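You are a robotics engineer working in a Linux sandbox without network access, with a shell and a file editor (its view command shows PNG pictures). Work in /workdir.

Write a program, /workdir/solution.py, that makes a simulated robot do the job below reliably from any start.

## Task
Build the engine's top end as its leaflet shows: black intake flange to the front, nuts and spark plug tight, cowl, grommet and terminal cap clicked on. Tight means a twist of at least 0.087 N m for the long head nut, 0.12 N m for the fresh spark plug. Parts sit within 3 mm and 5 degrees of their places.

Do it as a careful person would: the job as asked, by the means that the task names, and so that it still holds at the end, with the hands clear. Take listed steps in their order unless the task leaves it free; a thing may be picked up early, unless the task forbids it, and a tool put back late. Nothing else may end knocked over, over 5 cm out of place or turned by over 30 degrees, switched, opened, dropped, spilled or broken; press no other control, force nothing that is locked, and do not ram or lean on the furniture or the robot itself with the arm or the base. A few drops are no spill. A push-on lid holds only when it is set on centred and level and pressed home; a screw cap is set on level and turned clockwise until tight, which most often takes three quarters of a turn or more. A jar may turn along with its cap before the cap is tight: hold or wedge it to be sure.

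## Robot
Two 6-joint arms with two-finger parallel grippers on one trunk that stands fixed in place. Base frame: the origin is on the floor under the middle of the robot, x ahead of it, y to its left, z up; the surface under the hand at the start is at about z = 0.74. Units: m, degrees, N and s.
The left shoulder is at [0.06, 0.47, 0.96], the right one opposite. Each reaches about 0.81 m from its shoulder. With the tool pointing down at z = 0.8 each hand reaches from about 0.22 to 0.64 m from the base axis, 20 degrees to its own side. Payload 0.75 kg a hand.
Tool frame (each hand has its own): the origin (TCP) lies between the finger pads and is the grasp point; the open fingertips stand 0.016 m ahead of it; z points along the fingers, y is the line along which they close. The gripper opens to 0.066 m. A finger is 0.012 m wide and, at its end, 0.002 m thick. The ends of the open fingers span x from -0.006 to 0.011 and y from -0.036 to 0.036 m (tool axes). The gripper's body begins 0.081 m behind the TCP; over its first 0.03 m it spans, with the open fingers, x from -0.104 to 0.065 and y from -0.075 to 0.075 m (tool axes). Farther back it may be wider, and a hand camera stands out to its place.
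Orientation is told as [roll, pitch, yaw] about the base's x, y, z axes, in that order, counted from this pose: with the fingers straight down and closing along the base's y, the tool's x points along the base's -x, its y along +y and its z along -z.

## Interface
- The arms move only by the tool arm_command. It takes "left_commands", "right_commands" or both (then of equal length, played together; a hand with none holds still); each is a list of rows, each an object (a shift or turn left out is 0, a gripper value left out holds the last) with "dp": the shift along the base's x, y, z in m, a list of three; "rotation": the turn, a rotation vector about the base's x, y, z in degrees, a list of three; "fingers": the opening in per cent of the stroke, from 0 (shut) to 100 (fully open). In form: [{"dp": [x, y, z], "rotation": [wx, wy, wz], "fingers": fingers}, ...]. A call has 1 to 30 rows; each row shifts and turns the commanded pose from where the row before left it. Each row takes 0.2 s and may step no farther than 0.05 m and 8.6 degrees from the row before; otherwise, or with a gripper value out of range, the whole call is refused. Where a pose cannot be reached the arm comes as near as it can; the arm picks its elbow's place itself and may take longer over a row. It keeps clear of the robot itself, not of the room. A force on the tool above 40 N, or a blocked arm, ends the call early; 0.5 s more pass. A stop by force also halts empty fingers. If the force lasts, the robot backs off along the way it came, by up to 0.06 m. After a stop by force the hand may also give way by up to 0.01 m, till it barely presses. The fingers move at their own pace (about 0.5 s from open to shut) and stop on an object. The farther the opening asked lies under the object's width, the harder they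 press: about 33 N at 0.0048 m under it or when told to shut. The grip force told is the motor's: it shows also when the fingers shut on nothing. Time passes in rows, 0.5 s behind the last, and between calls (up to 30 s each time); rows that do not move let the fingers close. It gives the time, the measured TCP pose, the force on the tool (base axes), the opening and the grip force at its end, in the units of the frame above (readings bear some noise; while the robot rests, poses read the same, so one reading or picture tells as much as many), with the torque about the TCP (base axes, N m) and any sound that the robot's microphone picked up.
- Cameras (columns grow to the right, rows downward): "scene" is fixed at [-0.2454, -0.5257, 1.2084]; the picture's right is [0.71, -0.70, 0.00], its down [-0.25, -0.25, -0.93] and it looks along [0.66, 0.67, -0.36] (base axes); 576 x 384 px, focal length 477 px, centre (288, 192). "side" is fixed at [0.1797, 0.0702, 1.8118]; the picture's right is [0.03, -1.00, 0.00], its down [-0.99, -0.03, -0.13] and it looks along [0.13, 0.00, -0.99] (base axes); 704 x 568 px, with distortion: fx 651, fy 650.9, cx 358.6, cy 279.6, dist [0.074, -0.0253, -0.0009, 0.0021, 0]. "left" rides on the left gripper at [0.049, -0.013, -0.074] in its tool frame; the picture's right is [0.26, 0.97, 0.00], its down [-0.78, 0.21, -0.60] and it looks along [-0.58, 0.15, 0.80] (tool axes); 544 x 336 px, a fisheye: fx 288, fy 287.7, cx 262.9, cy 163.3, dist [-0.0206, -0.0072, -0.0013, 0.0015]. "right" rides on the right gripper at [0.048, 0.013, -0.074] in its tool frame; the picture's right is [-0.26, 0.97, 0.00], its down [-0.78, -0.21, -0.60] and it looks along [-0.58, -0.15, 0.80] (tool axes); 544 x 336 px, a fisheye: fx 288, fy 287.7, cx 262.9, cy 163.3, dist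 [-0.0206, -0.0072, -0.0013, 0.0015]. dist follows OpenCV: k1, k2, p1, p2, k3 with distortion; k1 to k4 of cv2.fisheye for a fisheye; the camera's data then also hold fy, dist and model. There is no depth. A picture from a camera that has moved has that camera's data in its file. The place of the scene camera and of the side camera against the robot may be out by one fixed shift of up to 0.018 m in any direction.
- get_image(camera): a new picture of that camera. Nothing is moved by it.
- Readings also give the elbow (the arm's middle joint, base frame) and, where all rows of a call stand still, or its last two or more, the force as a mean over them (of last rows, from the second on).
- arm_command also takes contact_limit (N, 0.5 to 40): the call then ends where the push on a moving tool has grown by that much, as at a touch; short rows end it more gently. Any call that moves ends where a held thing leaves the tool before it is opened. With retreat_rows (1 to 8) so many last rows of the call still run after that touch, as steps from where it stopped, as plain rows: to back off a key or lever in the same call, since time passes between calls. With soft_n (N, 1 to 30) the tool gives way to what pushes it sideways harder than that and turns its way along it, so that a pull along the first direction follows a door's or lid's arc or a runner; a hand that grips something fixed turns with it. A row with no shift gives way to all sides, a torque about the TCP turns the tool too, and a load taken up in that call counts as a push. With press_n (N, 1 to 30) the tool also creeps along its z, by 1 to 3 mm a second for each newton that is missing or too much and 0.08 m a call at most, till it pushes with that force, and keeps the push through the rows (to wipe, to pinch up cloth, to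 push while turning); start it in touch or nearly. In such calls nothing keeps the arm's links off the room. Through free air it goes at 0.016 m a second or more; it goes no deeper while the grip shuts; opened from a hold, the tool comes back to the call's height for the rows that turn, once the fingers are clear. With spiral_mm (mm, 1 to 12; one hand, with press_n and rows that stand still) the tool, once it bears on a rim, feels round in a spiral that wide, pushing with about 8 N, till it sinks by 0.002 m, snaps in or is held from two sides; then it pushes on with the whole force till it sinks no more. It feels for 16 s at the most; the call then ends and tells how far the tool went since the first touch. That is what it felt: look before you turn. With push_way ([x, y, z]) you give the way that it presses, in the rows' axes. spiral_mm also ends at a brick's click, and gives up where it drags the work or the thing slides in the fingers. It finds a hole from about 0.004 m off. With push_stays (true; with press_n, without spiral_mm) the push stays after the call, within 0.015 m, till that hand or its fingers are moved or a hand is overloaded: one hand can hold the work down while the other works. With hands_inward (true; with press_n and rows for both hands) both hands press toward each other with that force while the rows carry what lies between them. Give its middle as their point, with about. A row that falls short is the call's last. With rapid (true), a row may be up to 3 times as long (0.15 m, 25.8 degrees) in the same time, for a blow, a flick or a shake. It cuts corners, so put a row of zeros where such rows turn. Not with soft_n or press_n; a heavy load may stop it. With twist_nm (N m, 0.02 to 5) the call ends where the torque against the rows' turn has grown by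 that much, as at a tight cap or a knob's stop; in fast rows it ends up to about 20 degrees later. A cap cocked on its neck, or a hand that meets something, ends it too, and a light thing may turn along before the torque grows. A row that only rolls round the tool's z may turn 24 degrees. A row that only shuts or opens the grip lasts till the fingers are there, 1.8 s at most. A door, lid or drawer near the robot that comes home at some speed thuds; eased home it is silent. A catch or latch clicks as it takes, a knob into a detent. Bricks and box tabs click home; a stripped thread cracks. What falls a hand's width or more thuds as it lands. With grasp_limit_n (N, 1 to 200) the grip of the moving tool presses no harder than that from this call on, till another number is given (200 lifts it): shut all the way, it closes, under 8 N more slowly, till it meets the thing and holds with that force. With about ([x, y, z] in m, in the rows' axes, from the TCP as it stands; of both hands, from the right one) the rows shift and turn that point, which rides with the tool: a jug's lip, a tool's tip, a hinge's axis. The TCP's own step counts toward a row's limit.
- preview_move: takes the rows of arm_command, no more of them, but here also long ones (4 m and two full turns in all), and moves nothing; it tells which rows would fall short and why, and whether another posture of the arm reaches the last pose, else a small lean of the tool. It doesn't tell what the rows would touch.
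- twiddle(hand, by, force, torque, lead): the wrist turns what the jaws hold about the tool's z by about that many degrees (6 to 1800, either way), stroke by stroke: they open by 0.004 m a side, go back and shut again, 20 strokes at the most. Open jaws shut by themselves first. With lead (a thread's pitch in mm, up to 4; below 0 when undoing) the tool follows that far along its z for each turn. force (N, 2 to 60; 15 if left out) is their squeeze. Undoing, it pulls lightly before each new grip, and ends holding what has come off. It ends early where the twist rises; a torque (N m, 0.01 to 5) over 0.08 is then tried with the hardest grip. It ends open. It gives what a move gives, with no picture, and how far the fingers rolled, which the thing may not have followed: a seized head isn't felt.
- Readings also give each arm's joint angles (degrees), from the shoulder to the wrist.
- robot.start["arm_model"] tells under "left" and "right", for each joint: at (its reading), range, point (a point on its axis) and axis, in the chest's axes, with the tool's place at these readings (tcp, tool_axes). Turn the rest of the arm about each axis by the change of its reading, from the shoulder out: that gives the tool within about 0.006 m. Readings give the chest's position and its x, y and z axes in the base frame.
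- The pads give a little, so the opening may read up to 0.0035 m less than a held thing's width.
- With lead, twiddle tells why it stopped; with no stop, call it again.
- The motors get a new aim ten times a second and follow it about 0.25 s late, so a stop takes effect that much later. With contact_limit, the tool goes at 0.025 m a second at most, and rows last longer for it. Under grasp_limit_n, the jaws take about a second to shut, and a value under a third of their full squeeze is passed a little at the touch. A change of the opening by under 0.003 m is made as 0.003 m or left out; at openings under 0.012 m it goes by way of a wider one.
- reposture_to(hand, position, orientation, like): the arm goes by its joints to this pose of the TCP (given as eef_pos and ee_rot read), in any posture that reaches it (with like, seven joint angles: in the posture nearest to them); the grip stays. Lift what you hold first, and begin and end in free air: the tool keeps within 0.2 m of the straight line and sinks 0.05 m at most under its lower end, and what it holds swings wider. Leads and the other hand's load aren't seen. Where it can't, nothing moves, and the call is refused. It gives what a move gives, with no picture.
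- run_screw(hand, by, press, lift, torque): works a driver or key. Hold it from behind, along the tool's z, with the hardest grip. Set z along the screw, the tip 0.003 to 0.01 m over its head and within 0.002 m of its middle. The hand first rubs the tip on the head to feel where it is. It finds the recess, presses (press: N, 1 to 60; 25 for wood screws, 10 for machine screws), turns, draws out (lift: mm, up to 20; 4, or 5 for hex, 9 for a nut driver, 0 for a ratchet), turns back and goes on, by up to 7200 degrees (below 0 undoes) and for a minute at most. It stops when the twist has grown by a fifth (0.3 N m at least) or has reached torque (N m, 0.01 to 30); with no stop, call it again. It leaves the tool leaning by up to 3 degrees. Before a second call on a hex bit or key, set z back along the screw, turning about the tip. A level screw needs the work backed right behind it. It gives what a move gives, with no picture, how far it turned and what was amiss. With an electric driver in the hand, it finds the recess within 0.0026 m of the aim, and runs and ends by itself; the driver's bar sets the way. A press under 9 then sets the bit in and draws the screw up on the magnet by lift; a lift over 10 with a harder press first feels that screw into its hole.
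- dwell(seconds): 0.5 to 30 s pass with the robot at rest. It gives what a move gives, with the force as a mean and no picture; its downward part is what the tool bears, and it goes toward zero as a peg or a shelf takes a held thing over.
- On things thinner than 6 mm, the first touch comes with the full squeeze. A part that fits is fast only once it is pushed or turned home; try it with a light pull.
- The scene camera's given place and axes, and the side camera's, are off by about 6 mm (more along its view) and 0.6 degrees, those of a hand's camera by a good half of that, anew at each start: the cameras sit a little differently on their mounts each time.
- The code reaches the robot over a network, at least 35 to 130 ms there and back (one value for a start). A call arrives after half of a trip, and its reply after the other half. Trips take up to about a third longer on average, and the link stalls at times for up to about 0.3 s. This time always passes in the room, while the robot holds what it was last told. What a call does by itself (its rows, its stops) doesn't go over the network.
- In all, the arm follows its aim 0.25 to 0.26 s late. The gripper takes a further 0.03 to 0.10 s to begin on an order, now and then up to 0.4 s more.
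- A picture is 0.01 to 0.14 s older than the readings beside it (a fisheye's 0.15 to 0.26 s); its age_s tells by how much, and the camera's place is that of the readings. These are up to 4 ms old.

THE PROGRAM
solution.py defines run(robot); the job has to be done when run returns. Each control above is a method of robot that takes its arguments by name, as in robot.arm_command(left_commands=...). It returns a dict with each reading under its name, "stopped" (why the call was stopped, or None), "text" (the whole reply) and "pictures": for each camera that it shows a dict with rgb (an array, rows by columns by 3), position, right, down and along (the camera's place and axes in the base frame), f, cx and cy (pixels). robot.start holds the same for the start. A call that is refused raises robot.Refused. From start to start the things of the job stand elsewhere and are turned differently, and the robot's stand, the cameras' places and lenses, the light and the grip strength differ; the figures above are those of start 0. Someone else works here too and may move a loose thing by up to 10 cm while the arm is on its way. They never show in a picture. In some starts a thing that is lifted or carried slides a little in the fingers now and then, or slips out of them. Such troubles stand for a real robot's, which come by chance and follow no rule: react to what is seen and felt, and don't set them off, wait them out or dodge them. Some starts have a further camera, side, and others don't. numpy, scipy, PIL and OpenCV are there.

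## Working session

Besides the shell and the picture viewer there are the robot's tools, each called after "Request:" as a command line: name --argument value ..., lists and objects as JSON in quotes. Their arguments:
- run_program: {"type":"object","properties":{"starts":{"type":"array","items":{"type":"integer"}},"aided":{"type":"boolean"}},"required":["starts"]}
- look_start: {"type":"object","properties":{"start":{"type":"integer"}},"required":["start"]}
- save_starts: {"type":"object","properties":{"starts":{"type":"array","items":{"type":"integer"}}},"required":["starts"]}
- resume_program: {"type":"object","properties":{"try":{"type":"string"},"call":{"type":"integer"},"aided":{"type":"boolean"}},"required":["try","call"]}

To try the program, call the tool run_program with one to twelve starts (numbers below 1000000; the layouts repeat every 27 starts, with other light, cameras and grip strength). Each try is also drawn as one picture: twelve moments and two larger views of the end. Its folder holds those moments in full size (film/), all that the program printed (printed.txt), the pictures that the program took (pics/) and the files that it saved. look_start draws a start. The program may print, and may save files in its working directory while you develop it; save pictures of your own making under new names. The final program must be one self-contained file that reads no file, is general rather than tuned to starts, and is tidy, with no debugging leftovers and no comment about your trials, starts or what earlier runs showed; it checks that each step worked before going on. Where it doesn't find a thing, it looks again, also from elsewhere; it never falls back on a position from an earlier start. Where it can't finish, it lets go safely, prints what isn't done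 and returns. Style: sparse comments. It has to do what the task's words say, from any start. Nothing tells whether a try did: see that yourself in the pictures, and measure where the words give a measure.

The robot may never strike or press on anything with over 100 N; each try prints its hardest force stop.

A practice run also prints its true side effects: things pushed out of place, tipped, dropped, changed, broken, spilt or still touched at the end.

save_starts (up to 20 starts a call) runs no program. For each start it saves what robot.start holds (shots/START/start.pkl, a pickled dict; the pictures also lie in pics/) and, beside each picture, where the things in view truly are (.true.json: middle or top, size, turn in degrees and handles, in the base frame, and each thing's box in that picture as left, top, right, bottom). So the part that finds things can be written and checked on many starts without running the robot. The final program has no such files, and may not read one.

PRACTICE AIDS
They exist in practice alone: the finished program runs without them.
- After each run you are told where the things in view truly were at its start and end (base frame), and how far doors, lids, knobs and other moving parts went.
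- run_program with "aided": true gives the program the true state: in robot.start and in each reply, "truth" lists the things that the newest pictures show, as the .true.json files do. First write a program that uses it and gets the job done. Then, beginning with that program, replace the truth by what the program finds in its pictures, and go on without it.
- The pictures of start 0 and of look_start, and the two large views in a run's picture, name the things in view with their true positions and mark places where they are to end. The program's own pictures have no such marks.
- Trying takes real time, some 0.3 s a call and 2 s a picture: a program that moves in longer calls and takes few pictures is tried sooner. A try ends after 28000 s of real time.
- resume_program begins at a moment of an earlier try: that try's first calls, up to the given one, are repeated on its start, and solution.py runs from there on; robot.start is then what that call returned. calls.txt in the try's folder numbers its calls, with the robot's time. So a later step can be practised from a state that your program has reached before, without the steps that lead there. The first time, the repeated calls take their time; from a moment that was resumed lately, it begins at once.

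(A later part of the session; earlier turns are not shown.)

```bash
cd /workdir; cat w/src/c_parts.py w/src/j_bench.py
```

```text
# ---------------------------------------------------------------- the hand and the engine

LENS_RIM = 1.02
TIP = np.array([3.0, 0.0, 16.75])
WIDE = 66.0


def finger_solids(gap, show=''):
    """Each finger is a wedge under a thick root; its pad leans in toward the tip."""
    out = []
    for s in (1, -1):
        def section(x0, x1, y0, y1):
            return rectangle(x1 - x0, y1 - y0, x=(x0 + x1) / 2, y=s * (gap + y0 + y1) / 2)
        waist = section(-23.6, 15.2, 5.3, 25.2)
        out.append(Solid(waist, -52, 0, section(-4.75, 4.7, 0.1, 2.8), show=show, place=shift(*TIP)))
        out.append(Solid(section(-31, 27, 7, 30), -72, -52, waist, show='', place=shift(*TIP)))
    return out


def finger_lines(gap):
    """The edges of the fingers that their own camera sees."""
    def pad(x, slope, back):
        return [x + slope * back, gap / 2 + 0.07 + 0.101 * back, -back]

    def flank(back):
        return [4.69 + 0.2026 * back, gap / 2 + 2.79 + 0.431 * back, -back]
    lines = [(pad(-4.76, -0.362, 2), pad(-4.76, -0.362, 58), 22), (flank(2), flank(50), 22),
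             (pad(-2.8, 0, 0), pad(2.7, 0, 0), 8), (pad(6.1, 0, 71.8), pad(17.1, 0, 71.8), 6),
             (pad(-4.91, 0.2026, 28), pad(-4.91, 0.2026, 58), 10), (pad(5.36, -0.364, 28), pad(5.36, -0.364, 50), 8)]
    return Wires([(TIP + np.multiply(a, [1, s, 1]), TIP + np.multiply(b, [1, s, 1]), n) for a, b, n in lines for s in (1, -1)])


STUDS = 20.0 * np.array([(1, 1), (-1, 1), (-1, -1), (1, -1)])
DECK, PISTON_TOP, STUD_TOP = 81.85, 109.95, 156.9
CRANK = shift(z=46) @ turn('y', 90)
CRANKCASE = Shape(
    Solid(rectangle(111.3, 131.4, x=9.8), 0.7, 5, pitch=4),
    Solid(rectangle(56.4, 60.4, 6), DECK - 8, DECK, holes=[(0, 0, 18.45)], show='thc'),
    Solid(rectangle(62, 62), 5, DECK - 6, show=''),
    Solid(rectangle(44, 96), 5, 14, show=''),
    rod(16.78, DECK - 8, PISTON_TOP, show='tsc'),
    rod(42, 28, 61, place=CRANK, show=''), rod(18, -44, -28, place=CRANK, show=''), rod(7, -60, -44, place=CRANK, show=''),
    *[rod(2.57, DECK, STUD_TOP - 1.4, x=x, y=y, show='s', pitch=2.5) for x, y in STUDS],
    *[rod(2.75, STUD_TOP - 1.4, STUD_TOP, 1.6, x=x, y=y, pitch=0.4) for x, y in STUDS],
    *[rod(4.75, 5, 9.7, x=9.8 + 46.15 * a, y=56 * b, pitch=4) for a in (1, -1) for b in (1, -1)])


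# ---------------------------------------------------------------- the parts

def tool_pose(point, azimuth, tilt, roll=0.0):
    """The tool at a point, leaning by tilt from straight down so that it points along the azimuth."""
    return shift(*point) @ turn('z', azimuth) @ turn('y', -np.asarray(tilt)) @ turn('z', roll) @ DOWN


def grips(point, width, azimuths=(0,), bite=5.0, tilts=range(-60, 61, 6), dislike=0, asides=(0,)):
    """Ways to hold a part at a point that lies bite behind the fingertips: pose of the tool, width, cost, and False for no pinch."""
    return [(tool_pose(point, azimuth, tilt) @ shift(*[aside, 0, bite] - TIP), width,
             dislike + 4 * abs(aside) + abs(tilt) * (0.3 if tilt > 0 else 0.45), False)
            for aside in asides for azimuth in azimuths for tilt in tilts]


def pinches(width, azimuth, dislike):
    """Ways to take a thin part off a surface, with the fingertips' lower corner on that surface."""
    out = []
    for side in 1, -1:
        for tilt, inset in (0, 3.7), (0, 2.2), (6, 0.5), (12, 0), (18, 0), (26, -0.5), (34, -0.5):
            tool = tool_pose((-side * inset, 0, 0.4), 0, side * tilt) @ shift(*-TIP - [side * 4.7, 0, 0])
            out.append((turn('z', azimuth) @ tool, width, dislike + 1.5 * tilt + 5 * (3.7 - inset), True))
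    return out


def stud_holes(radius):
    return [(x, y, radius) for x, y in STUDS]


class Kind:
    """A sort of thing, in a frame at the middle of its foot.

    It looks the same when turned by period (0: round) or, if it flips, upside down. It may stand at any of the levels,
    or lie with its axis at the height lies, or after a fall at one of the slants. sure is the share of its edges that has to show.
    """

    def __init__(self, name, period, *solids, tint, sure, count=1, squeeze=200, ways=(), flips=False, lies=None, levels=(0,), slants=()):
        self.name, self.period, self.squeeze, self.flips, self.lies = name, period, squeeze, flips, lies
        self.tint, self.sure, self.count = np.array(tint), sure, count
        self.shape = Shape(*solids)
        self.height, self.radius = float(self.shape.corners[:, 2].max()), float(norm(self.shape.corners[:, :2]).max())
        if ways:
            self.tools, self.widths, self.costs, self.pinched = map(np.array, zip(*ways))
        self.turns = turn('z', np.arange(0, 360, period or 15))
        self.twins = EVERY_15 if period == 60 else self.turns  # the jaws turn a hexagon to their own yaw
        if flips:
            self.twins = np.r_[self.twins, shift(z=self.height) @ turn('x', 180) @ self.twins]
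        yaws = np.arange(0, period or 1, min(20, 300 / self.radius))
        self.rests = [shift(z=z) @ turn('z', yaw) for z in levels for yaw in yaws]
        if lies:
            self.rests += [self.lying(yaw) for yaw in range(0, 180 if flips else 360, 12)]
        self.falls = []
        for T in (turn('z', yaw) @ turn('y', slant) @ turn('z', 30) @ shift(z=-self.height / 2) for slant in slants for yaw in range(0, 360, 12)):
            self.falls.append(shift(z=-carry(T, self.shape.corners)[:, 2].min()) @ T)

    def lying(self, yaw):
        return shift(z=self.lies) @ turn('z', yaw) @ turn('y', 90) @ turn('z', 30) @ shift(z=-self.height / 2)


STEEP = range(-138, 139, 6)
FLAT = range(30, 61, 6)
RIB = 15.0
BORE = [(0, 0, 17.13)] + stud_holes(3.47)
INTAKE = shift(z=24) @ turn('y', -90)

BASE_GASKET = Kind(
    'base gasket', 180,
    Solid(rectangle(55.8, 59.8, 6), 0, 1.5, holes=[(0, 0, 19.1)] + stud_holes(3.75)),
    ways=grips((0, 0, 0.7), 60, bite=8, dislike=4) + grips((0, 0, 0.7), 56, [90], 8) + grips((0, -15, 0.7), 56, [90], 8, FLAT, 20)
    + pinches(60, 0, 30) + pinches(56, 90, 30),
    squeeze=6, levels=(0, RIB), tint=(0, -0.5, -0.1), sure=0.6)
BARREL = Kind(
    'barrel', 360,
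    Solid(rectangle(58.1, 64, 7.5), 1.9, 47.8, holes=BORE, show='tbsc'),
    Solid(rectangle(53.8, 53.8, 5.9), 47.8, 48, holes=BORE, show='thc'),
    Solid(rectangle(21.6, 27.3, 3), 29, 34.2, place=INTAKE, show='ts'), rod(5.5, 34.2, 34.3, place=INTAKE, show='t'),
    ways=grips((0, 0, 42), 58, [90, 270], 4) + grips((0, 24, 41), 16, [0, 180], 6, dislike=15)
    + grips((0, -24, 41), 16, [0, 180], 6, dislike=15),
    tint=(-0.15, -0.03, 0.09), sure=0.52)
COPPER_GASKET = Kind(
    'copper gasket', 180,
    Solid(rectangle(53.9, 53.9, 6), 0, 1, holes=[(0, 0, 17.6)] + stud_holes(3.75)),
    ways=grips((0, 0, 0.5), 54, [0, 90], 8) + pinches(54, 0, 30) + pinches(54, 90, 30),
    squeeze=6, levels=(0, RIB), tint=(-0.2, 0.25, -0.17), sure=0.6)
HEAD = Kind(
    'head', 180,
    Solid(rectangle(58, 64, 7.2), 2.2, 13.8, holes=stud_holes(3.62), show='tbshc'), Solid(rectangle(54, 54, 6), 0, 2.2, show=''),
    rod(11.3, 13.8, 27.2, show='ts'), rod(8, 27.2, 27.25, holes=[(0, 0, 7.07)], show='hc'),
    ways=grips((0, 0, 22.5), 22, range(0, 180, 15), 4), tint=(-0.15, -0.04, 0.11), sure=0.5)
WASHER = Kind(
    'washer', 0,
    rod(6.95, 0, 1.6, holes=[(0, 0, 3.46)], show='tbhc', pitch=1),
    ways=grips((0, 0, 0.8), 14, bite=3.3, asides=(0, -2, 2)) + pinches(14, 0, 15),
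    count=4, squeeze=12, flips=True, levels=(0, 6, RIB), tint=(0, -0.03, 0.13), sure=0.62)
WASHER.rests += [shift(z=z) @ turn('z', yaw) @ turn('x', slant) for z, slant in ((9.6, 31), (11, 45)) for yaw in range(0, 360, 90)]
NUT = Kind(
    'nut', 60,
    Solid(polygon(10, 6), 0, 16, holes=[(0, 0, 2.97)], show='tbshc', pitch=1),
    ways=grips((0, 0, 11), 10, bite=3, tilts=STEEP) + grips((0, 0, 10), 10, bite=1, tilts=STEEP, dislike=6),
    count=4, flips=True, lies=5.0, tint=(-0.25, 0.08, -0.35), sure=0.4)
PLUG = Kind(
    'spark plug', 60,
    rod(6.65, 0, 7.85, show='bs'), rod(8.95, 7.85, 11.9, show='bs'), Solid(polygon(18.9, 6), 11.9, 19, show='tbsc'),
    rod(7.35, 19, 25.8, 5.3, show='s'), rod(5.3, 25.8, 36.9, show='ts'), rod(2.85, 39, 45.1, show='ts'),
    ways=grips((0, 0, 16.5), 19, bite=3, tilts=STEEP) + grips((0, 0, 32), 10.6, bite=4, tilts=STEEP, dislike=25),
    lies=9.5, levels=(0, 4.7), slants=(55, 74, 104, 118), tint=(-0.1, 0, 0.07), sure=0.44)
COWL = Kind(
    'cowl', 180,
    Solid(rectangle(64.8, 70.9, 9.1), 0, 32.7, holes=[(0, 0, 14.7)], show='tbs'), rod(18.8, 32.7, 43, holes=[(0, 0, 14.7)], show='tshc'),
    *[Solid(rectangle(43.5, 3, y=y), 32.6, 32.7, show='t') for y in (-30.1, -24.05, 24.05, 30.1)],
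    ways=grips((0, 0, 39.5), 37.6, range(0, 180, 15), 3), tint=(-0.9, 0.84, 0.2), sure=0.5)
GROMMET = Kind(
    'grommet', 0,
    rod(20.9, 6.6, 13.4, holes=[(0, 0, 11.7)], show='tbs'), rod(20.9, 13.4, 15, 18.3, holes=[(0, 0, 11.7)], show='th'),
    rod(14.5, 0, 6.6, holes=[(0, 0, 11.8)], show='bsh'),
    ways=grips((0, 0, 11), 41.8, bite=2.5) + grips((-11, 0, 11), 39, bite=2.5, tilts=FLAT, dislike=20)
    + grips((0, 16.3, 11), 9.2, bite=2.5, dislike=25) + grips((0, -16.3, 11), 9.2, bite=2.5, dislike=25),
    squeeze=10, tint=(-1.05, 0, 0.08), sure=0.55)
CAP = Kind(
    'terminal cap', 0,
    rod(8.7, 0, 30, show='bs'), rod(8.7, 30, 32.5, 6.4, show='tbs'), rod(8, 0, 0.1, holes=[(0, 0, 6)], show='hc'),
    ways=grips((0, 0, 23), 17.4, bite=4, tilts=STEEP), lies=8.7, tint=(-0.45, 0.42, -0.45), sure=0.6)

RACK_RIBS, RAIL_RIBS = (-66, -22, 22, 66), (-60, -30, 30, 60)
RACK = Kind(
    'washer rack', 180,
    Solid(rectangle(24, 160), 0, 6, show='tsc'), *[Solid(rectangle(24, 8.4, y=y), 6, RIB, show='tsc') for y in RACK_RIBS],
    tint=(-0.2, 0.1, -0.09), sure=0.46)
RAILS = Kind(
    'gasket rails', 180,
    Solid(rectangle(40, 160), 0, 6, show='tsc'), *[Solid(rectangle(40, 8, y=y), 6, RIB, show='tsc') for y in RAIL_RIBS],
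    tint=(-0.2, 0.1, -0.12), sure=0.36)
BLOCK = Kind('plug block', 90, Solid(rectangle(34, 34), 0, 15.6, show='tbsc'), tint=(-0.4, 0.13, -0.14), sure=0.55)

KINDS = BARREL, COWL, BASE_GASKET, COPPER_GASKET, HEAD, GROMMET, RAILS, RACK, BLOCK, CAP, PLUG, NUT, WASHER
# What tells a part from its reverse: the barrel's orange port and the cap's dark mouth.
MARKS = {BARREL: (INTAKE @ shift(z=34.5), turn('z', 180), (0, 1, -1), 0.35), CAP: (DOWN, shift(z=CAP.height) @ DOWN, (-1, 0, 0), 1.02)}
SHARES_GROUND = {RAILS: (BASE_GASKET, COPPER_GASKET), BASE_GASKET: (RAILS,), COPPER_GASKET: (RAILS,), PLUG: (BLOCK,), WASHER: (RACK, RAILS)}


class Part(Frame):
    def __init__(self, kind, pose):
        super().__init__(pose, kind.shape)
        self.kind, self.mounted, self.staged, self.doubted = kind, False, False, False

    @property
    def middle(self):
        return carry(self.pose, [0, 0, self.kind.height / 2])

    @property
    def foot(self):
        return self.pose[2, 3]

    @property
    def sure(self):
        """A washer that leans is dull and shows less."""
        return self.kind.sure * (0.7 if self.kind is WASHER and abs(self.pose[2, 2]) < 0.92 else 1)

    def settle(self):
        """Takes a resting part as level where its lean is too small to be real."""
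        axis, middle = self.pose[:3, 2] * np.sign(self.pose[2, 2]), self.middle
        if norm(axis[:2]) * max(self.kind.radius, self.kind.height) < 1.3:
            self.local = nudged(self.local, np.r_[np.degrees(np.cross(axis, [0, 0, 1])), 0, 0, 0])
            self.local = shift(*middle - self.middle) @ self.local


class Seat:
    """Where a part goes. On the way down it has to pass gates, each from an upper height of its foot to a lower."""

    def __init__(self, kind, z, gates, clear=STUD_TOP, xy=(0, 0), drop=0.0, lead=None):
        self.kind, self.pose, self.gates, self.clear, self.drop, self.lead = kind, shift(*xy, z), gates, clear, drop, lead
        self.z, self.part, self.done, self.clicks = z, None, False, 0

    def is_met(self):
        """Whether its part is on it, or hangs where the next part or a turn will bring it down."""
        miss = (self.part.pose - self.pose)[:3, 3]
        slant = 42 if self.kind is WASHER else 25 if self.kind.height < 3 else 7
        return norm(miss[:2]) < 3 and miss[2] < self.drop + 2.5 and lean(self.part.pose) < slant


def seats():
    head, plate, plug_top = DECK + 50.5, DECK + 64.5, 198.0
    crosswise = STUDS[[0, 2, 1, 3]]
    return [Seat(BASE_GASKET, DECK, [(STUD_TOP, 150)], drop=15),
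            Seat(BARREL, DECK + 1.5, [(STUD_TOP, 148), (PISTON_TOP, 103)]),
            Seat(COPPER_GASKET, DECK + 49.5, [(STUD_TOP, 149)], drop=10),
            Seat(HEAD, head, [(STUD_TOP, 149)]),
            *[Seat(WASHER, plate, [(STUD_TOP, 152.8)], xy=xy, drop=7.3) for xy in crosswise],
            *[Seat(NUT, plate + 1.6, [(STUD_TOP, 152)], xy=xy, drop=6.4, lead=1.0) for xy in crosswise],
            Seat(PLUG, 152.8, [(161.7, 155)], clear=165, drop=5, lead=1.25),
            Seat(COWL, 136.2, [(146.5, 141)], clear=plug_top, drop=1),
            Seat(GROMMET, 174, [(179.2, 176)], clear=plug_top, drop=2),
            Seat(CAP, 182, [(190.5, 184.5)], clear=plug_top, drop=1.7)]


# ---------------------------------------------------------------- the table

class Bench:
    """What is known of the table, and the looks that keep it known."""
    WHOLE = [(x, y) for ys in ((80, 210, 340), (-40, -150, -260)) for i, x in enumerate((-160, -30, 100)) for y in ys[::(-1) ** i]]

    def __init__(self, rig):
        self.rig, self.engine, self.things = rig, Frame(np.eye(4), CRANKCASE), []
        self.unknown, self.unseen = np.ones((2,) + GROUND.shape[:2], bool)
        self.last_seen, self.mirages, self.tried = {}, [], []
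        x = np.arange(Relief.SIZE[0]) + Relief.CORNER[0]
        self.floor = np.tile(np.clip(2.3 * (x[:, None] - 140), 70, 280), Relief.SIZE[1]).astype(np.float32)

    def bodies(self, without=()):
        return [self.engine] + [p for p in self.things if p.parent is None and p not in without]

    def stack(self):
        return [self.engine] + [p for p in self.things if p.mounted]

    def loose(self, *kinds):
        return [p for p in self.things if p.kind in kinds and not p.mounted]

    def relief(self, without=()):
        return Relief(self.bodies(without), self.floor)

    def surface(self, kind):
        """The relief of all that a part of this kind may lie on."""
        return Relief(self.bodies(self.loose(kind, BLOCK if kind is PLUG else kind)), np.full(Relief.SIZE, -0.01, np.float32))

    def forget(self, part):
        self.last_seen[part.kind] = part.middle[:2]
        self.things.remove(part)

    def park(self, arm):
        if not arm.is_parked:
            travel(arm, arm.parked, self.relief())

    def vantage(self, arm, target, distance, elevation, azimuth, relief):
        """Takes the best picture of the target that the arm can, the azimuth counted from its own side."""
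        azimuth += heading(target - arm.base[:3, 3])
        poses, grid = camera_poses(arm, target, distance + np.array([0, 20, 45, 80, 130]), np.arange(20, 91, 5),
                                   azimuth + np.arange(-45, 46, 15), [0])
        Q = arm.calibration.joints(poses)
        cost = norm((grid - [distance, elevation, azimuth, 0]) / [2, 1, 1.5, 1]) + 999 * (joint_margin(Q) < 4)
        best = np.argsort(cost)[:min(150, (cost < 999).sum())]
        if len(best):
            best = best[(relief.reach_depth(arm, Q[best], 8) == 0) & (apart(arm, Q[best], self.rig.other(arm)) > 20)]
        for i in best[:40]:
            eye = carry(poses[i], arm.mount[:3, 3])
            if norm(target[:2]) < 50 or not any(hidden(body, target[None], eye).any() for body in self.stack()):
                travel(arm, Q[i], relief)
                return arm.look()
        return None

    def learn(self, view):
        """Improves an arm's calibration by a view that shows enough of the engine."""
        stack, hand = self.stack(), view.hand.local
        if sum(len(view.outline(body, stack)) for body in stack) > 120:
            support, information = fit_view(view, stack, reach=8)
            if support > 0.6:
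                view.arm.calibration.learn(view.q, view.hand.local, information)
                view.arm.trust(view)
                return True
        view.hand.local = hand
        return False

    def survey(self, spots, distance=280, lost=None):
        """Looks down on these spots and takes in what stands round them."""
        views, relief = [], self.relief()
        for arm in self.rig.arms:
            mine = [spot for spot in spots if (spot[1] > 20) == (arm.side == 'left')]
            if mine:
                self.park(self.rig.other(arm))
                arm.fingers(WIDE)
            for i, spot in enumerate(mine):
                view = self.vantage(arm, np.r_[spot, 0.0], distance, 85, 30 * (-1) ** i, relief)
                if view:
                    self.learn(view)
                    views.append(view)
        for view in views:
            view.hand.local = view.arm.calibration.hand(view.q)
        self.take_in(views, np.min([norm(GROUND - spot) for spot in spots], 0) < 0.5 * distance, lost)

    def take_in(self, views, area, lost=None):
        seen, taken = footprints(views)
        self.unknown = np.where(seen & (area | self.unseen), taken, self.unknown) & ~covered([self.engine], 6)
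        self.unseen &= ~seen
        ground = taken & area & on_table(self.unknown)
        for kind in KINDS:
            missing = kind.count - sum(p.kind is kind for p in self.things)
            if missing:
                below = self.loose(*SHARES_GROUND.get(kind, ()))
                free = (ground | covered(below) & area) & ~covered(self.bodies(below), 4)
                surface = self.surface(kind)

                def allowed(part):
                    return ((kind.radius > 15 or free[cell(part.middle)]) and rests_on(part, surface)
                            and sum(p.kind is kind and norm(p.middle - part.middle) < 7 for p in self.mirages) < 2
                            and has_its_colour(part, nearest_views(views, part.middle, 3)))
                found = detect(kind, placements(kind, kind.rests + kind.falls * (kind is lost), free), views, self.bodies(), allowed, missing)
                log('found', kind.name, [(round(s, 2), np.round(p.middle), round(lean(p.pose))) for s, p in found])
                for support, thing in found:
                    if kind in (RAILS, RACK, BLOCK):
                        thing.local = shift(*thing.pose[:2, 3]) @ turn('z', heading(thing.pose[:, 0]))
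                    if support > 0.82 * kind.sure or not lost:
                        self.things.append(thing)
        self.unknown = without_shadows(self.unknown, covered(self.bodies(), 8))
        self.floor = clutter_heights(self.unknown, self.rig.left.base[0, 3] + 116)

    def searches(self, kind):
        """Ever more thorough sets of spots to look at, each with the distance to look from."""
        if kind in self.last_seen:
            yield self.last_seen.pop(kind) + 60 * np.array([(-1, -1), (-1, 1), (1, 1), (1, -1)]), 260
        for holder in self.loose(*SHARES_GROUND.get(kind, ())[:1]):
            yield carry(holder.pose, [(0, y * holder.kind.radius, 0) for y in np.linspace(-0.8, 0.8, 4)])[:, :2], 170
        yield self.WHOLE, 280
        count, _, stats, middles = cv2.connectedComponentsWithStats(opened(self.unknown, 2).astype(np.uint8))
        spots = [Relief.CORNER + CELL * middles[i, ::-1] for i in range(1, count) if 15 < stats[i, cv2.CC_STAT_AREA] < 2500]
        for spot in sorted(spots, key=norm)[:8]:
            yield spot + 12 * np.array([(-1, 0), (0, 1), (1, 0)]), 170
        yield np.add(self.WHOLE, 45), 240

    def find(self, kind):
        """The loose parts of a kind, searched for where none is known."""
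        for spots, distance in () if self.loose(kind) else self.searches(kind):
            self.survey(spots, distance, kind)
            if self.loose(kind):
                break
        return self.loose(kind)

    def examine(self, arm, part):
        """Takes close looks at a resting part and finds its pose anew."""
        kind, relief = part.kind, self.relief()
        self.park(self.rig.other(arm))
        arm.fingers(WIDE)
        views = [self.vantage(arm, part.middle, 135 + kind.radius, *way, relief) for way in ((55, 40), (80, -20))]
        views = [view for view in views if view]
        poses = [part.pose] + [shift(*part.middle[:2]) @ rest for rest in kind.rests + kind.falls * bool(lean(part.pose) > 20)]
        surface = self.surface(kind)
        found = detect(kind, poses, views, self.bodies([part]), lambda p: rests_on(p, surface))
        log('examine', kind.name, arm.side, [(round(s, 2), p.middle - part.middle, round(lean(p.pose))) for s, p in found], error_of(found and found[0][1] or part))
        if not found:
            shot(views, [part], part)
            self.forget(part)
            self.mirages.append(part)
            raise Trouble(f'the {kind.name} is no longer where it was')
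        part.local = found[0][1].local
        if kind in MARKS:
            self.find_mark(arm, part, views, relief)
        fit(part, views, neighbours(self.bodies(), part.middle), spread(3, [2, 2, 1]))
        part.settle()
        shot(views, [part], part)
        for rack in self.loose(RACK) if kind is WASHER else ():
            part.local = part.local @ turn('z', heading(carry(inverse(part.pose), part.pose[:3, 3] + rack.pose[:3, 0])))
        return views

    def find_mark(self, arm, part, views, relief):
        place, reverse = MARKS[part.kind][:2]
        evidence = mark_evidence(part, views, self.bodies())
        for side in 0, 180, 35, 215, -35, 145:
            azimuth = wrapped(heading((part.pose @ place)[:, 2]) + side - heading(part.middle - arm.base[:3, 3]))
            if abs(evidence) < 0.25 and abs(azimuth) < 115:
                view = self.vantage(arm, part.middle, 140 + part.kind.radius, 40, azimuth, relief)
                evidence += mark_evidence(part, [view] if view else [], self.bodies())
        log('mark', evidence)
        if evidence < 0:
            part.local = part.local @ reverse
```

```bash
cd /workdir; cat w/src/k_plan.py w/src/e_arm.py
```

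```text
# ---------------------------------------------------------------- choosing grips

def effort(arm, tools, widths, rise, near, far):
    """The cost of having the tool at each of these poses, and of lifting it from there.

    The fingers must not reach into the relief near and should keep some way from the relief far.
    """
    Q = arm.calibration.joints(tools)
    margin = np.minimum(joint_margin(Q), joint_margin(arm.calibration.joints(shift(z=rise) @ tools)))
    cost = np.maximum(12 - margin, 0) ** 1.5 * 0.6 + np.maximum(np.abs(Q[..., 3]) - 45, 0) * 0.1 + np.abs(Q[..., 5]) * 0.02
    cost = np.where((margin > 0) & (tools[..., 2, 2] < -0.2), cost, np.inf)
    for width in np.unique(widths):
        at = np.isfinite(cost) & (widths == width)
        if at.any():
            points = carry(tools[at], finger_skin(min(round(width) + 7, WIDE), 4))
            shut = carry(tools[at], finger_skin(round(width) + 3, 4))
            struck = np.maximum(near.depth(points, 0), far.depth(shut, 0)) + near.depth(carry(tools[at], PALM), 4)
            cost[at] += (struck * (15 + 3 * struck) + 2 * far.depth(points, 2) + 0.6 * far.depth(points, 6)
                         + 12 * np.sqrt(near.arm_depth(arm, Q[at])) + 2 * np.sqrt(near.arm_depth(arm, Q[at], 10)))
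    return cost


def over_a_stroke(cost):
    """For costs at turns of 15 degrees: the worst on the way from each to 60 degrees clockwise of it."""
    return np.max([np.roll(cost, k, 0) for k in range(5)], 0)


class Planner:
    """Finds the cheapest way to bring a part to its seat, at once or by setting it down for a new grip."""
    REGRIP = 35

    def __init__(self, bench, part, seat):
        self.bench, self.part, self.seat, self.kind = bench, part, seat, part.kind
        self.clear = bench.relief([part])

    def at_seat(self, arm, tools, widths):
        """The poses that the seat allows, and the cost of each with each of these grips."""
        seat, bench = self.seat, self.bench
        pose = shift(z=seat.drop) @ seat.pose
        poses = pose @ (EVERY_15 if seat.lead else self.kind.turns)
        near = Relief(bench.bodies([self.part]) + [Part(self.kind, pose)] * (self.kind.radius > 15), bench.floor)
        far = self.clear if self.kind.radius < 15 else bench.relief([self.part] + bench.stack())
        cost = 1.5 * effort(arm, poses[:, None] @ tools, widths, seat.clear + 16 - pose[2, 3], near, far)
        return poses, over_a_stroke(cost) if seat.lead else cost

    def at_rest(self, arm):
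        kind = self.kind
        near = self.bench.relief() if kind.radius > 15 else self.clear
        askew = (kind.period == 60) * (wrapped(heading(kind.twins[:, None, :, 0]), 60) * kind.radius / 42) ** 2
        tools = (self.part.pose @ kind.twins)[:, None] @ kind.tools
        stale = sum(25 * (norm(tools[..., :3, 3] - T[:3, 3]) < 5) * ((tools[..., :3, :3] * T[:3, :3]).sum((-1, -2)) > 2.96) for T in self.bench.tried)
        return effort(arm, tools, kind.widths, 40, near, self.clear) + kind.costs + askew + stale + self.crowding(tools)

    def crowding(self, tools):
        """The cost of the fingers' coming near a rib as they shut on a washer. The relief is too coarse for that."""
        cost = 0
        for holder in self.bench.loose(RACK, RAILS) if self.kind is WASHER else ():
            points = carry(inverse(holder.pose) @ tools, np.r_[finger_ridges(12.6), finger_ridges(19.5)])
            for rib in holder.shape.solids[1:]:
                if norm(points.reshape(-1, 3).mean(0) - rib.middle) < 40:
                    cost = cost + 8 * np.maximum(2.2 - (points @ rib.normals.T - rib.levels).max(-1).min(-1), 0) ** 3
        return cost

    def stages(self):
        """Places to set the part down, each as the poses that come to the same."""
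        kind, bench = self.kind, self.bench
        if kind.height < 3:
            ribs = {RACK: RACK_RIBS, RAILS: RAIL_RIBS} if kind is WASHER else {RAILS: (-45, 45)}
            others = [p for p in bench.things if p is not self.part and p.kind not in (RACK, RAILS)]
            for pose in (holder.pose @ shift(0, y, RIB) for holder in bench.loose(*ribs) for y in ribs[holder.kind]):
                if all(norm(p.middle - pose[:3, 3]) > p.kind.radius + kind.radius + 6 for p in others):
                    yield shift(*pose[:3, 3]) @ turn('z', heading(pose[:, 0])) @ kind.turns
            if kind is COPPER_GASKET:
                return
        room = cv2.distanceTransform((self.clear.heights < 1).astype(np.uint8), cv2.DIST_L2, 3)
        for x, y in np.ndindex(5, 10):
            points = square_grid(24, 8).reshape(-1, 2).astype(int) + (55 * x - 150, 60 * y - 260)
            gaps = room[tuple((points - Relief.CORNER).T)]
            if gaps.max() > max(kind.radius + 14, 38):
                spot = shift(*points[np.minimum(gaps, kind.radius + 50).argmax()])
                yaws = range(0, 360, 45) if kind is BARREL else (0, 30) if kind.period == 60 else (0, 45, 90, 135) if kind is BASE_GASKET else (0,)
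                yield from (spot @ turn('z', yaw) @ kind.turns for yaw in yaws)
                if lean(self.part.pose) > 45 and kind.lies:
                    yield from (spot @ kind.lying(yaw) @ kind.turns for yaw in range(0, 360, 60))

    def at_stage(self, arm, poses, tools, widths):
        return effort(arm, poses[:, None] @ tools, widths, 30, self.clear, self.clear) + self.crowding(poses[:, None] @ tools)

    def first_leg(self):
        """The cost of the whole way, and for its first leg the arm, the grip, the part's twin and the stage, if any."""
        arms, kind = self.bench.rig.arms, self.kind
        start = np.array([self.at_rest(arm) for arm in arms])
        end = np.array([self.at_seat(arm, kind.tools, kind.widths)[1].min(0) for arm in arms]) + 60 * kind.pinched
        options = [(start.min(1) + end, None)]
        if options[0][0].min() > self.REGRIP + 15:
            for poses in self.stages():
                down = up = np.array([self.at_stage(arm, poses, kind.tools, kind.widths).min(0) for arm in arms])
                if kind.height < 3:
                    down = np.minimum(up, [self.at_stage(arm, shift(z=10) @ poses, kind.tools, kind.widths).min(0) + 25 for arm in arms])
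                options.append((start.min(1) + down + (up + kind.costs + end).min() + self.REGRIP, poses))
        cost, stage = min(options, key=lambda option: option[0].min())
        side, way = np.unravel_index(cost.argmin(), cost.shape)
        log('plan', kind.name, arms[side].side, 'cost %.0f direct %.0f' % (cost.min(), options[0][0].min()), 'pick %.0f' % start[side, :, way].min(), 'way', way, 'w', kind.widths[way], 'end %.0f' % end.min(), 'tilt %.0f' % lean(kind.tools[way] @ DOWN), '' if stage is None else 'stage %s lean %.0f' % (stage[0, :3, 3].round(), lean(stage[0])))
        return cost.min(), arms[side], way, kind.twins[start[side, :, way].argmin()], stage


# ---------------------------------------------------------------- the arms

class Calibration:
    """Takes joint readings to the true pose of the fingers, learned from pictures of the engine."""
    SPREAD = np.r_[0.3, 0.3, 4, 60, 60, 4, 0.01, 3, 3, 3, 3, 3, 0.02, 0.15, 0.15, 0.8, 0.8, 0.02, 0.3, 0.3, 0.3, 0.6, 0.6, 0.6]

    def __init__(self, shoulder):
        self.shoulder, self.values, self.sights = shoulder, np.zeros(24), []

    def terms(self, values):
        return nudged(self.shoulder, values[:6]), values[6:12], values[12:18], nudged(np.eye(4), values[18:])

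    def hand(self, q, values=None, torques=None):
        base, zero, flex, tool = self.terms(self.values if values is None else values)
        return base @ links(q + zero + flex * (weight_torques(q) if torques is None else torques))[2] @ tool

    def joints(self, T):
        base, zero, flex, tool = self.terms(self.values)
        q = joints_for(inverse(base) @ T @ inverse(tool)) - zero
        return q - flex * weight_torques(q)

    def learn(self, q, T, information):
        slack = np.linalg.inv(information + np.diag(spread(10, 50.0) ** -2)) + np.diag(spread(0.1, 0.4) ** 2)
        self.sights.append((q, T, np.linalg.inv(np.linalg.cholesky(slack))))
        Q, seen, weights = map(np.array, zip(*self.sights))
        torques = weight_torques(Q)

        def misfit(values):
            miss = np.einsum('nij,nj->ni', weights, offset(seen, self.hand(Q, values, torques)))
            miss *= (1 + (miss ** 2).sum(1, keepdims=True) / 40) ** -0.25
            return np.r_[miss.ravel(), values / self.SPREAD]
        self.values = least_squares(misfit, self.values, x_scale=self.SPREAD, max_nfev=12).x


class Arm:
    """One arm. Its joints trail their command by a sag and a band of friction, which every move allows for."""
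    GIVE = np.array([0.3, 0.28, 0.45, 1.3, 1.2, 1.5])
    LEAST = np.array([0.2, 0.15, 0.15, 0, 0, 0])
    AMPLE = np.array([0.4, 0.9, 1.2, 0.9, 1.2, 3])
    LEANS = np.array([turn('z', way) @ turn('y', angle) @ turn('z', -way) for angle in range(25) for way in range(0, 360, 45)])

    def __init__(self, rig, side):
        self.rig, self.side = rig, side
        s = 1 if side == 'left' else -1
        self.shoulder = shift(60, s * 470, 960)
        self.parked = joints_for(inverse(self.shoulder) @ tool_pose((330, s * 370, 1040), -s * 20, 3))
        self.calibration = Calibration(shift(-500, 0, -740) @ self.shoulder)
        self.mount = inverse(self.shoulder @ links(self.q)[2]) @ camera_pose(rig.robot.start['pictures'][side])
        self.command, self.bias, self.drift = self.q, np.zeros(6), np.eye(4)
        self.held, self.held_gap, self.slipped = None, 0.0, False

    def reading(self, name):
        return np.array(self.rig.reply[f'{self.side}_{name}'], float)

    @property
    def q(self):
        T = np.eye(4)
        T[:3, :3] = Rotation.from_euler('xyz', self.reading('ee_rot'), degrees=True).as_matrix()
        return joints_for(inverse(self.shoulder) @ shift(*self.reading('eef_pos') * 1000) @ T @ DOWN)

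    @property
    def hand(self):
        return self.hand_at(self.q)

    @property
    def pose(self):
        """Lets the arm stand as the parent frame of what it holds."""
        return self.hand

    def hand_at(self, q):
        return self.drift @ self.calibration.hand(q)

    def joints(self, T):
        return self.calibration.joints(inverse(self.drift) @ T)

    @property
    def gap(self):
        return float(self.reading('finger_gap')) * 1000

    @property
    def base(self):
        return self.calibration.terms(self.calibration.values)[0]

    @property
    def is_parked(self):
        return np.abs(self.q - self.parked).max() < 3

    def leans(self, T):
        """Turns about the point of a hand at T: eight ways round for each degree."""
        point = shift(*carry(T, self.point))
        return point @ self.LEANS @ inverse(point)

    def reach(self, T):
        """Joint readings for T. Where it is out of reach, the hand leans as little as it has to."""
        Q = self.joints(self.leans(T) @ T)
        possible = joint_margin(Q) > -3
        if not possible.any():
            raise Trouble(f'the {self.side} arm cannot reach that far')
        return Q[possible.argmax()]

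    def jacobian(self, q, point):
        """How a point of the hand moves for a degree of each joint."""
        points = carry(self.calibration.hand(q + 0.01 * np.eye(7, 6)), [point])[:, 0]
        return (points[:6] - points[6]).T / 0.01

    def finished(self, reply, command):
        """False where the robot stopped early."""
        self.command = self.q if reply['stopped'] else np.array(command, float)
        if self.held and (self.gap < 0.4 * self.held_gap or 'left the tool' in str(reply['stopped'])):
            self.slipped = True
            raise Trouble(f'the {self.held.kind.name} slipped from the fingers')
        return not reply['stopped']

    def order(self, command):
        """Commands the joints outright. Rows add up their errors; this does not."""
        T = self.shoulder @ links(command)[2]
        like = np.insert(command * ([-1, 1, 1, -1, 1, -1] if self.side == 'left' else 1), 2, 0)
        angles = Rotation.from_matrix((T @ DOWN)[:3, :3]).as_euler('xyz', degrees=True)
        try:
            reply = self.rig.call('reposture_to', hand=self.side, position=list(T[:3, 3] / 1000), orientation=list(angles), like=list(like))
        except Trouble as trouble:
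            log('REFUSED', trouble, command.round())
            return self.play([command])
        return self.finished(reply, command)

    def play(self, steps, **options):
        """Plays joint commands as rows; a plain number among them sets the fingers' gap."""
        rows, last = [], self.command
        for step in steps:
            if np.ndim(step):
                d = offset(links(step)[2], links(last)[2])
                count = int(max(norm(d[:3]) / 8.5, norm(d[3:]) / 48)) + 1
                rows += [dict(dp=list(d[3:] / 1000 / count), rotation=list(d[:3] / count))] * count
                last = step
            else:
                rows.append(dict(fingers=float(np.clip(step / WIDE * 100, 0, 100))))
        return all(self.finished(self.rig.call('arm_command', **{self.side + '_commands': rows[i:i + 30]}, **options), last)
                   for i in range(0, len(rows), 30))

    def command_for(self, q, start):
        """The command that takes the joints from start to q."""
        load, way = weight_torques(q), np.clip((q - start) / 0.15, -1, 1)
        sag = np.array([0, 0.12 + 0.138 * load[1], 0.46, 0.9 * load[3], 0.07, 0])
        band = np.array([0.12, 0.2 + 0.09 * load[1], 0.46, 0.22, 0.26, 0.2])
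        return q - sag + way * band - self.bias

    def move(self, q):
        if not self.order(self.command_for(q, self.q)):
            raise Trouble(f'the {self.side} arm was stopped on its way')

    def follow(self, path, **options):
        """Moves the joints through these readings in one sweep, with gaps among them as in play."""
        last, steps = self.q, []
        for step in path:
            steps.append(self.command_for(step, last) if np.ndim(step) else step)
            last = step if np.ndim(step) else last
        return self.play(steps, **options)

    @property
    def point(self):
        """The point of the hand whose place matters most."""
        return self.held.local[:3, 3] if self.held else TIP

    def miss(self, T):
        return carry(self.hand, self.point) - carry(T, self.point)

    def step(self, T):
        """One short move to T. The coarse big joints stay put where the others can make up for them."""
        q = self.reach(T)
        idle, J = np.abs(self.q - q) < self.LEAST, self.jacobian(q, self.point) * [[1], [1], [0.4]]
        change, free = (self.q - q) * idle, J * ~idle
        self.move(q + change - np.linalg.solve(free.T @ free + 0.4 * np.eye(6), free.T @ J @ change))

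    def steer(self, T):
        """Goes straight to T, after a first short step that takes up the slack of the joints."""
        start = self.hand
        d = offset(T, start)
        length = max(norm(d[3:]), 2 * norm(d[:3]))
        for part in ([2.5 / length] if length > 7 else []) + list(np.linspace(0, 1, int(length / 30) + 2)[1:]):
            self.step(nudged(start, d * part))

    def land(self, T, height, tolerance=0.8):
        """Comes down to T from that height, after it has learned in the air above how the joints trail on such a way.

        The hand turns a little as it sinks, so that no joint stands still and sticks.
        """
        q = self.reach(T)
        T = self.hand_at(q)
        leans = self.leans(T)[16:24]
        near, far = self.joints(shift(z=height) @ leans @ T), self.joints(shift(z=height + 6) @ leans @ leans @ T)
        lively = np.sqrt(np.clip((far - near) * (near - q) / self.AMPLE ** 2, 0, 1)).sum(1)
        best = np.argmax(lively + 0.2 * np.sign(near - q)[:, 2] + 0.3 * np.minimum(joint_margin(far), 0))
        for k in range(4):
            self.move(far[best])
            self.move(near[best])
            miss = self.miss(shift(z=height) @ T)
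            self.bias = np.clip(self.bias + np.linalg.pinv(self.jacobian(q, self.point)) @ miss / (k + 1.3), -0.5, 0.5)
            if norm(miss * [1, 1, 0.5]) < tolerance:
                break
        self.move(q)
        log('land', k, miss.round(1), self.miss(T).round(1), 'q2 %.0f lively %.1f' % (q[2], lively[best]), 'F', self.reading('force').round())
        return self.miss(T)

    def fingers(self, gap, force=None):
        self.play([gap, gap], **({} if force is None else dict(grasp_limit_n=force)))

    def strain(self, point, force):
        """What the command has to lead the soft joints by to press with this force at a point of the hand."""
        return self.GIVE * np.degrees(force @ self.jacobian(self.q, point)) / 1000

    def shove(self, point, force):
        return self.play([self.command + self.strain(point, force)])

    def feel(self, T):
        """Where the held part rests on a rim above T, rubs it round on that rim till it drops."""
        for radius in 0.8, 1.5, 2.2, 1.1, 2.8:
            height, press = self.miss(T)[2], self.strain(self.point, [0, 0, -6])
            if height < 2.8:
                break
            self.follow([self.reach(shift(x, y, height) @ T) + press for x, y in circle(radius, count=9)])
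            log('feel', radius, self.miss(T).round(1), 'F', self.reading('force').round())

    def relax(self):
        """Stops pressing on whatever the hand touches."""
        self.move(self.q)

    def trust(self, view):
        """Takes the hand's pose as it was found in a picture."""
        self.drift = view.hand.local @ inverse(self.calibration.hand(view.q))

    def look(self):
        self.rig.rest()
        picture = self.rig.call('get_image', camera=self.side)['pictures'][self.side]
        view = View(picture, self.hand, self.mount, self.gap)
        view.arm, view.q = self, self.q
        return view


def camera_pose(picture):
    T = shift(*np.array(picture['position']) * 1000)
    T[:3, :3] = Rotation.from_matrix(np.c_[picture['right'], picture['down'], picture['along']]).as_matrix()
    return T


class Rig:
    def __init__(self, robot):
        self.robot, self.reply, self.still, self.clicks = robot, dict(robot.start), False, 0
        self.left, self.right = self.arms = Arm(self, 'left'), Arm(self, 'right')

    def call(self, name, **arguments):
        try:
            reply = getattr(self.robot, name)(**arguments)
        except self.robot.Refused as refusal:
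            raise Trouble(f'the robot refused: {refusal}') from refusal
        self.reply.update({k: v for k, v in reply.items() if k != 'pictures'})
        self.still = name in ('dwell', 'get_image')
        self.clicks += any('snap' in line or 'click' in line for line in reply['text'].splitlines() if line.startswith('heard'))
        return reply

    def rest(self):
        """Pictures come late, so the arms have to stand for a moment first."""
        if not self.still:
            self.call('dwell', seconds=0.5)

    def other(self, arm):
        return self.right if arm is self.left else self.left
```

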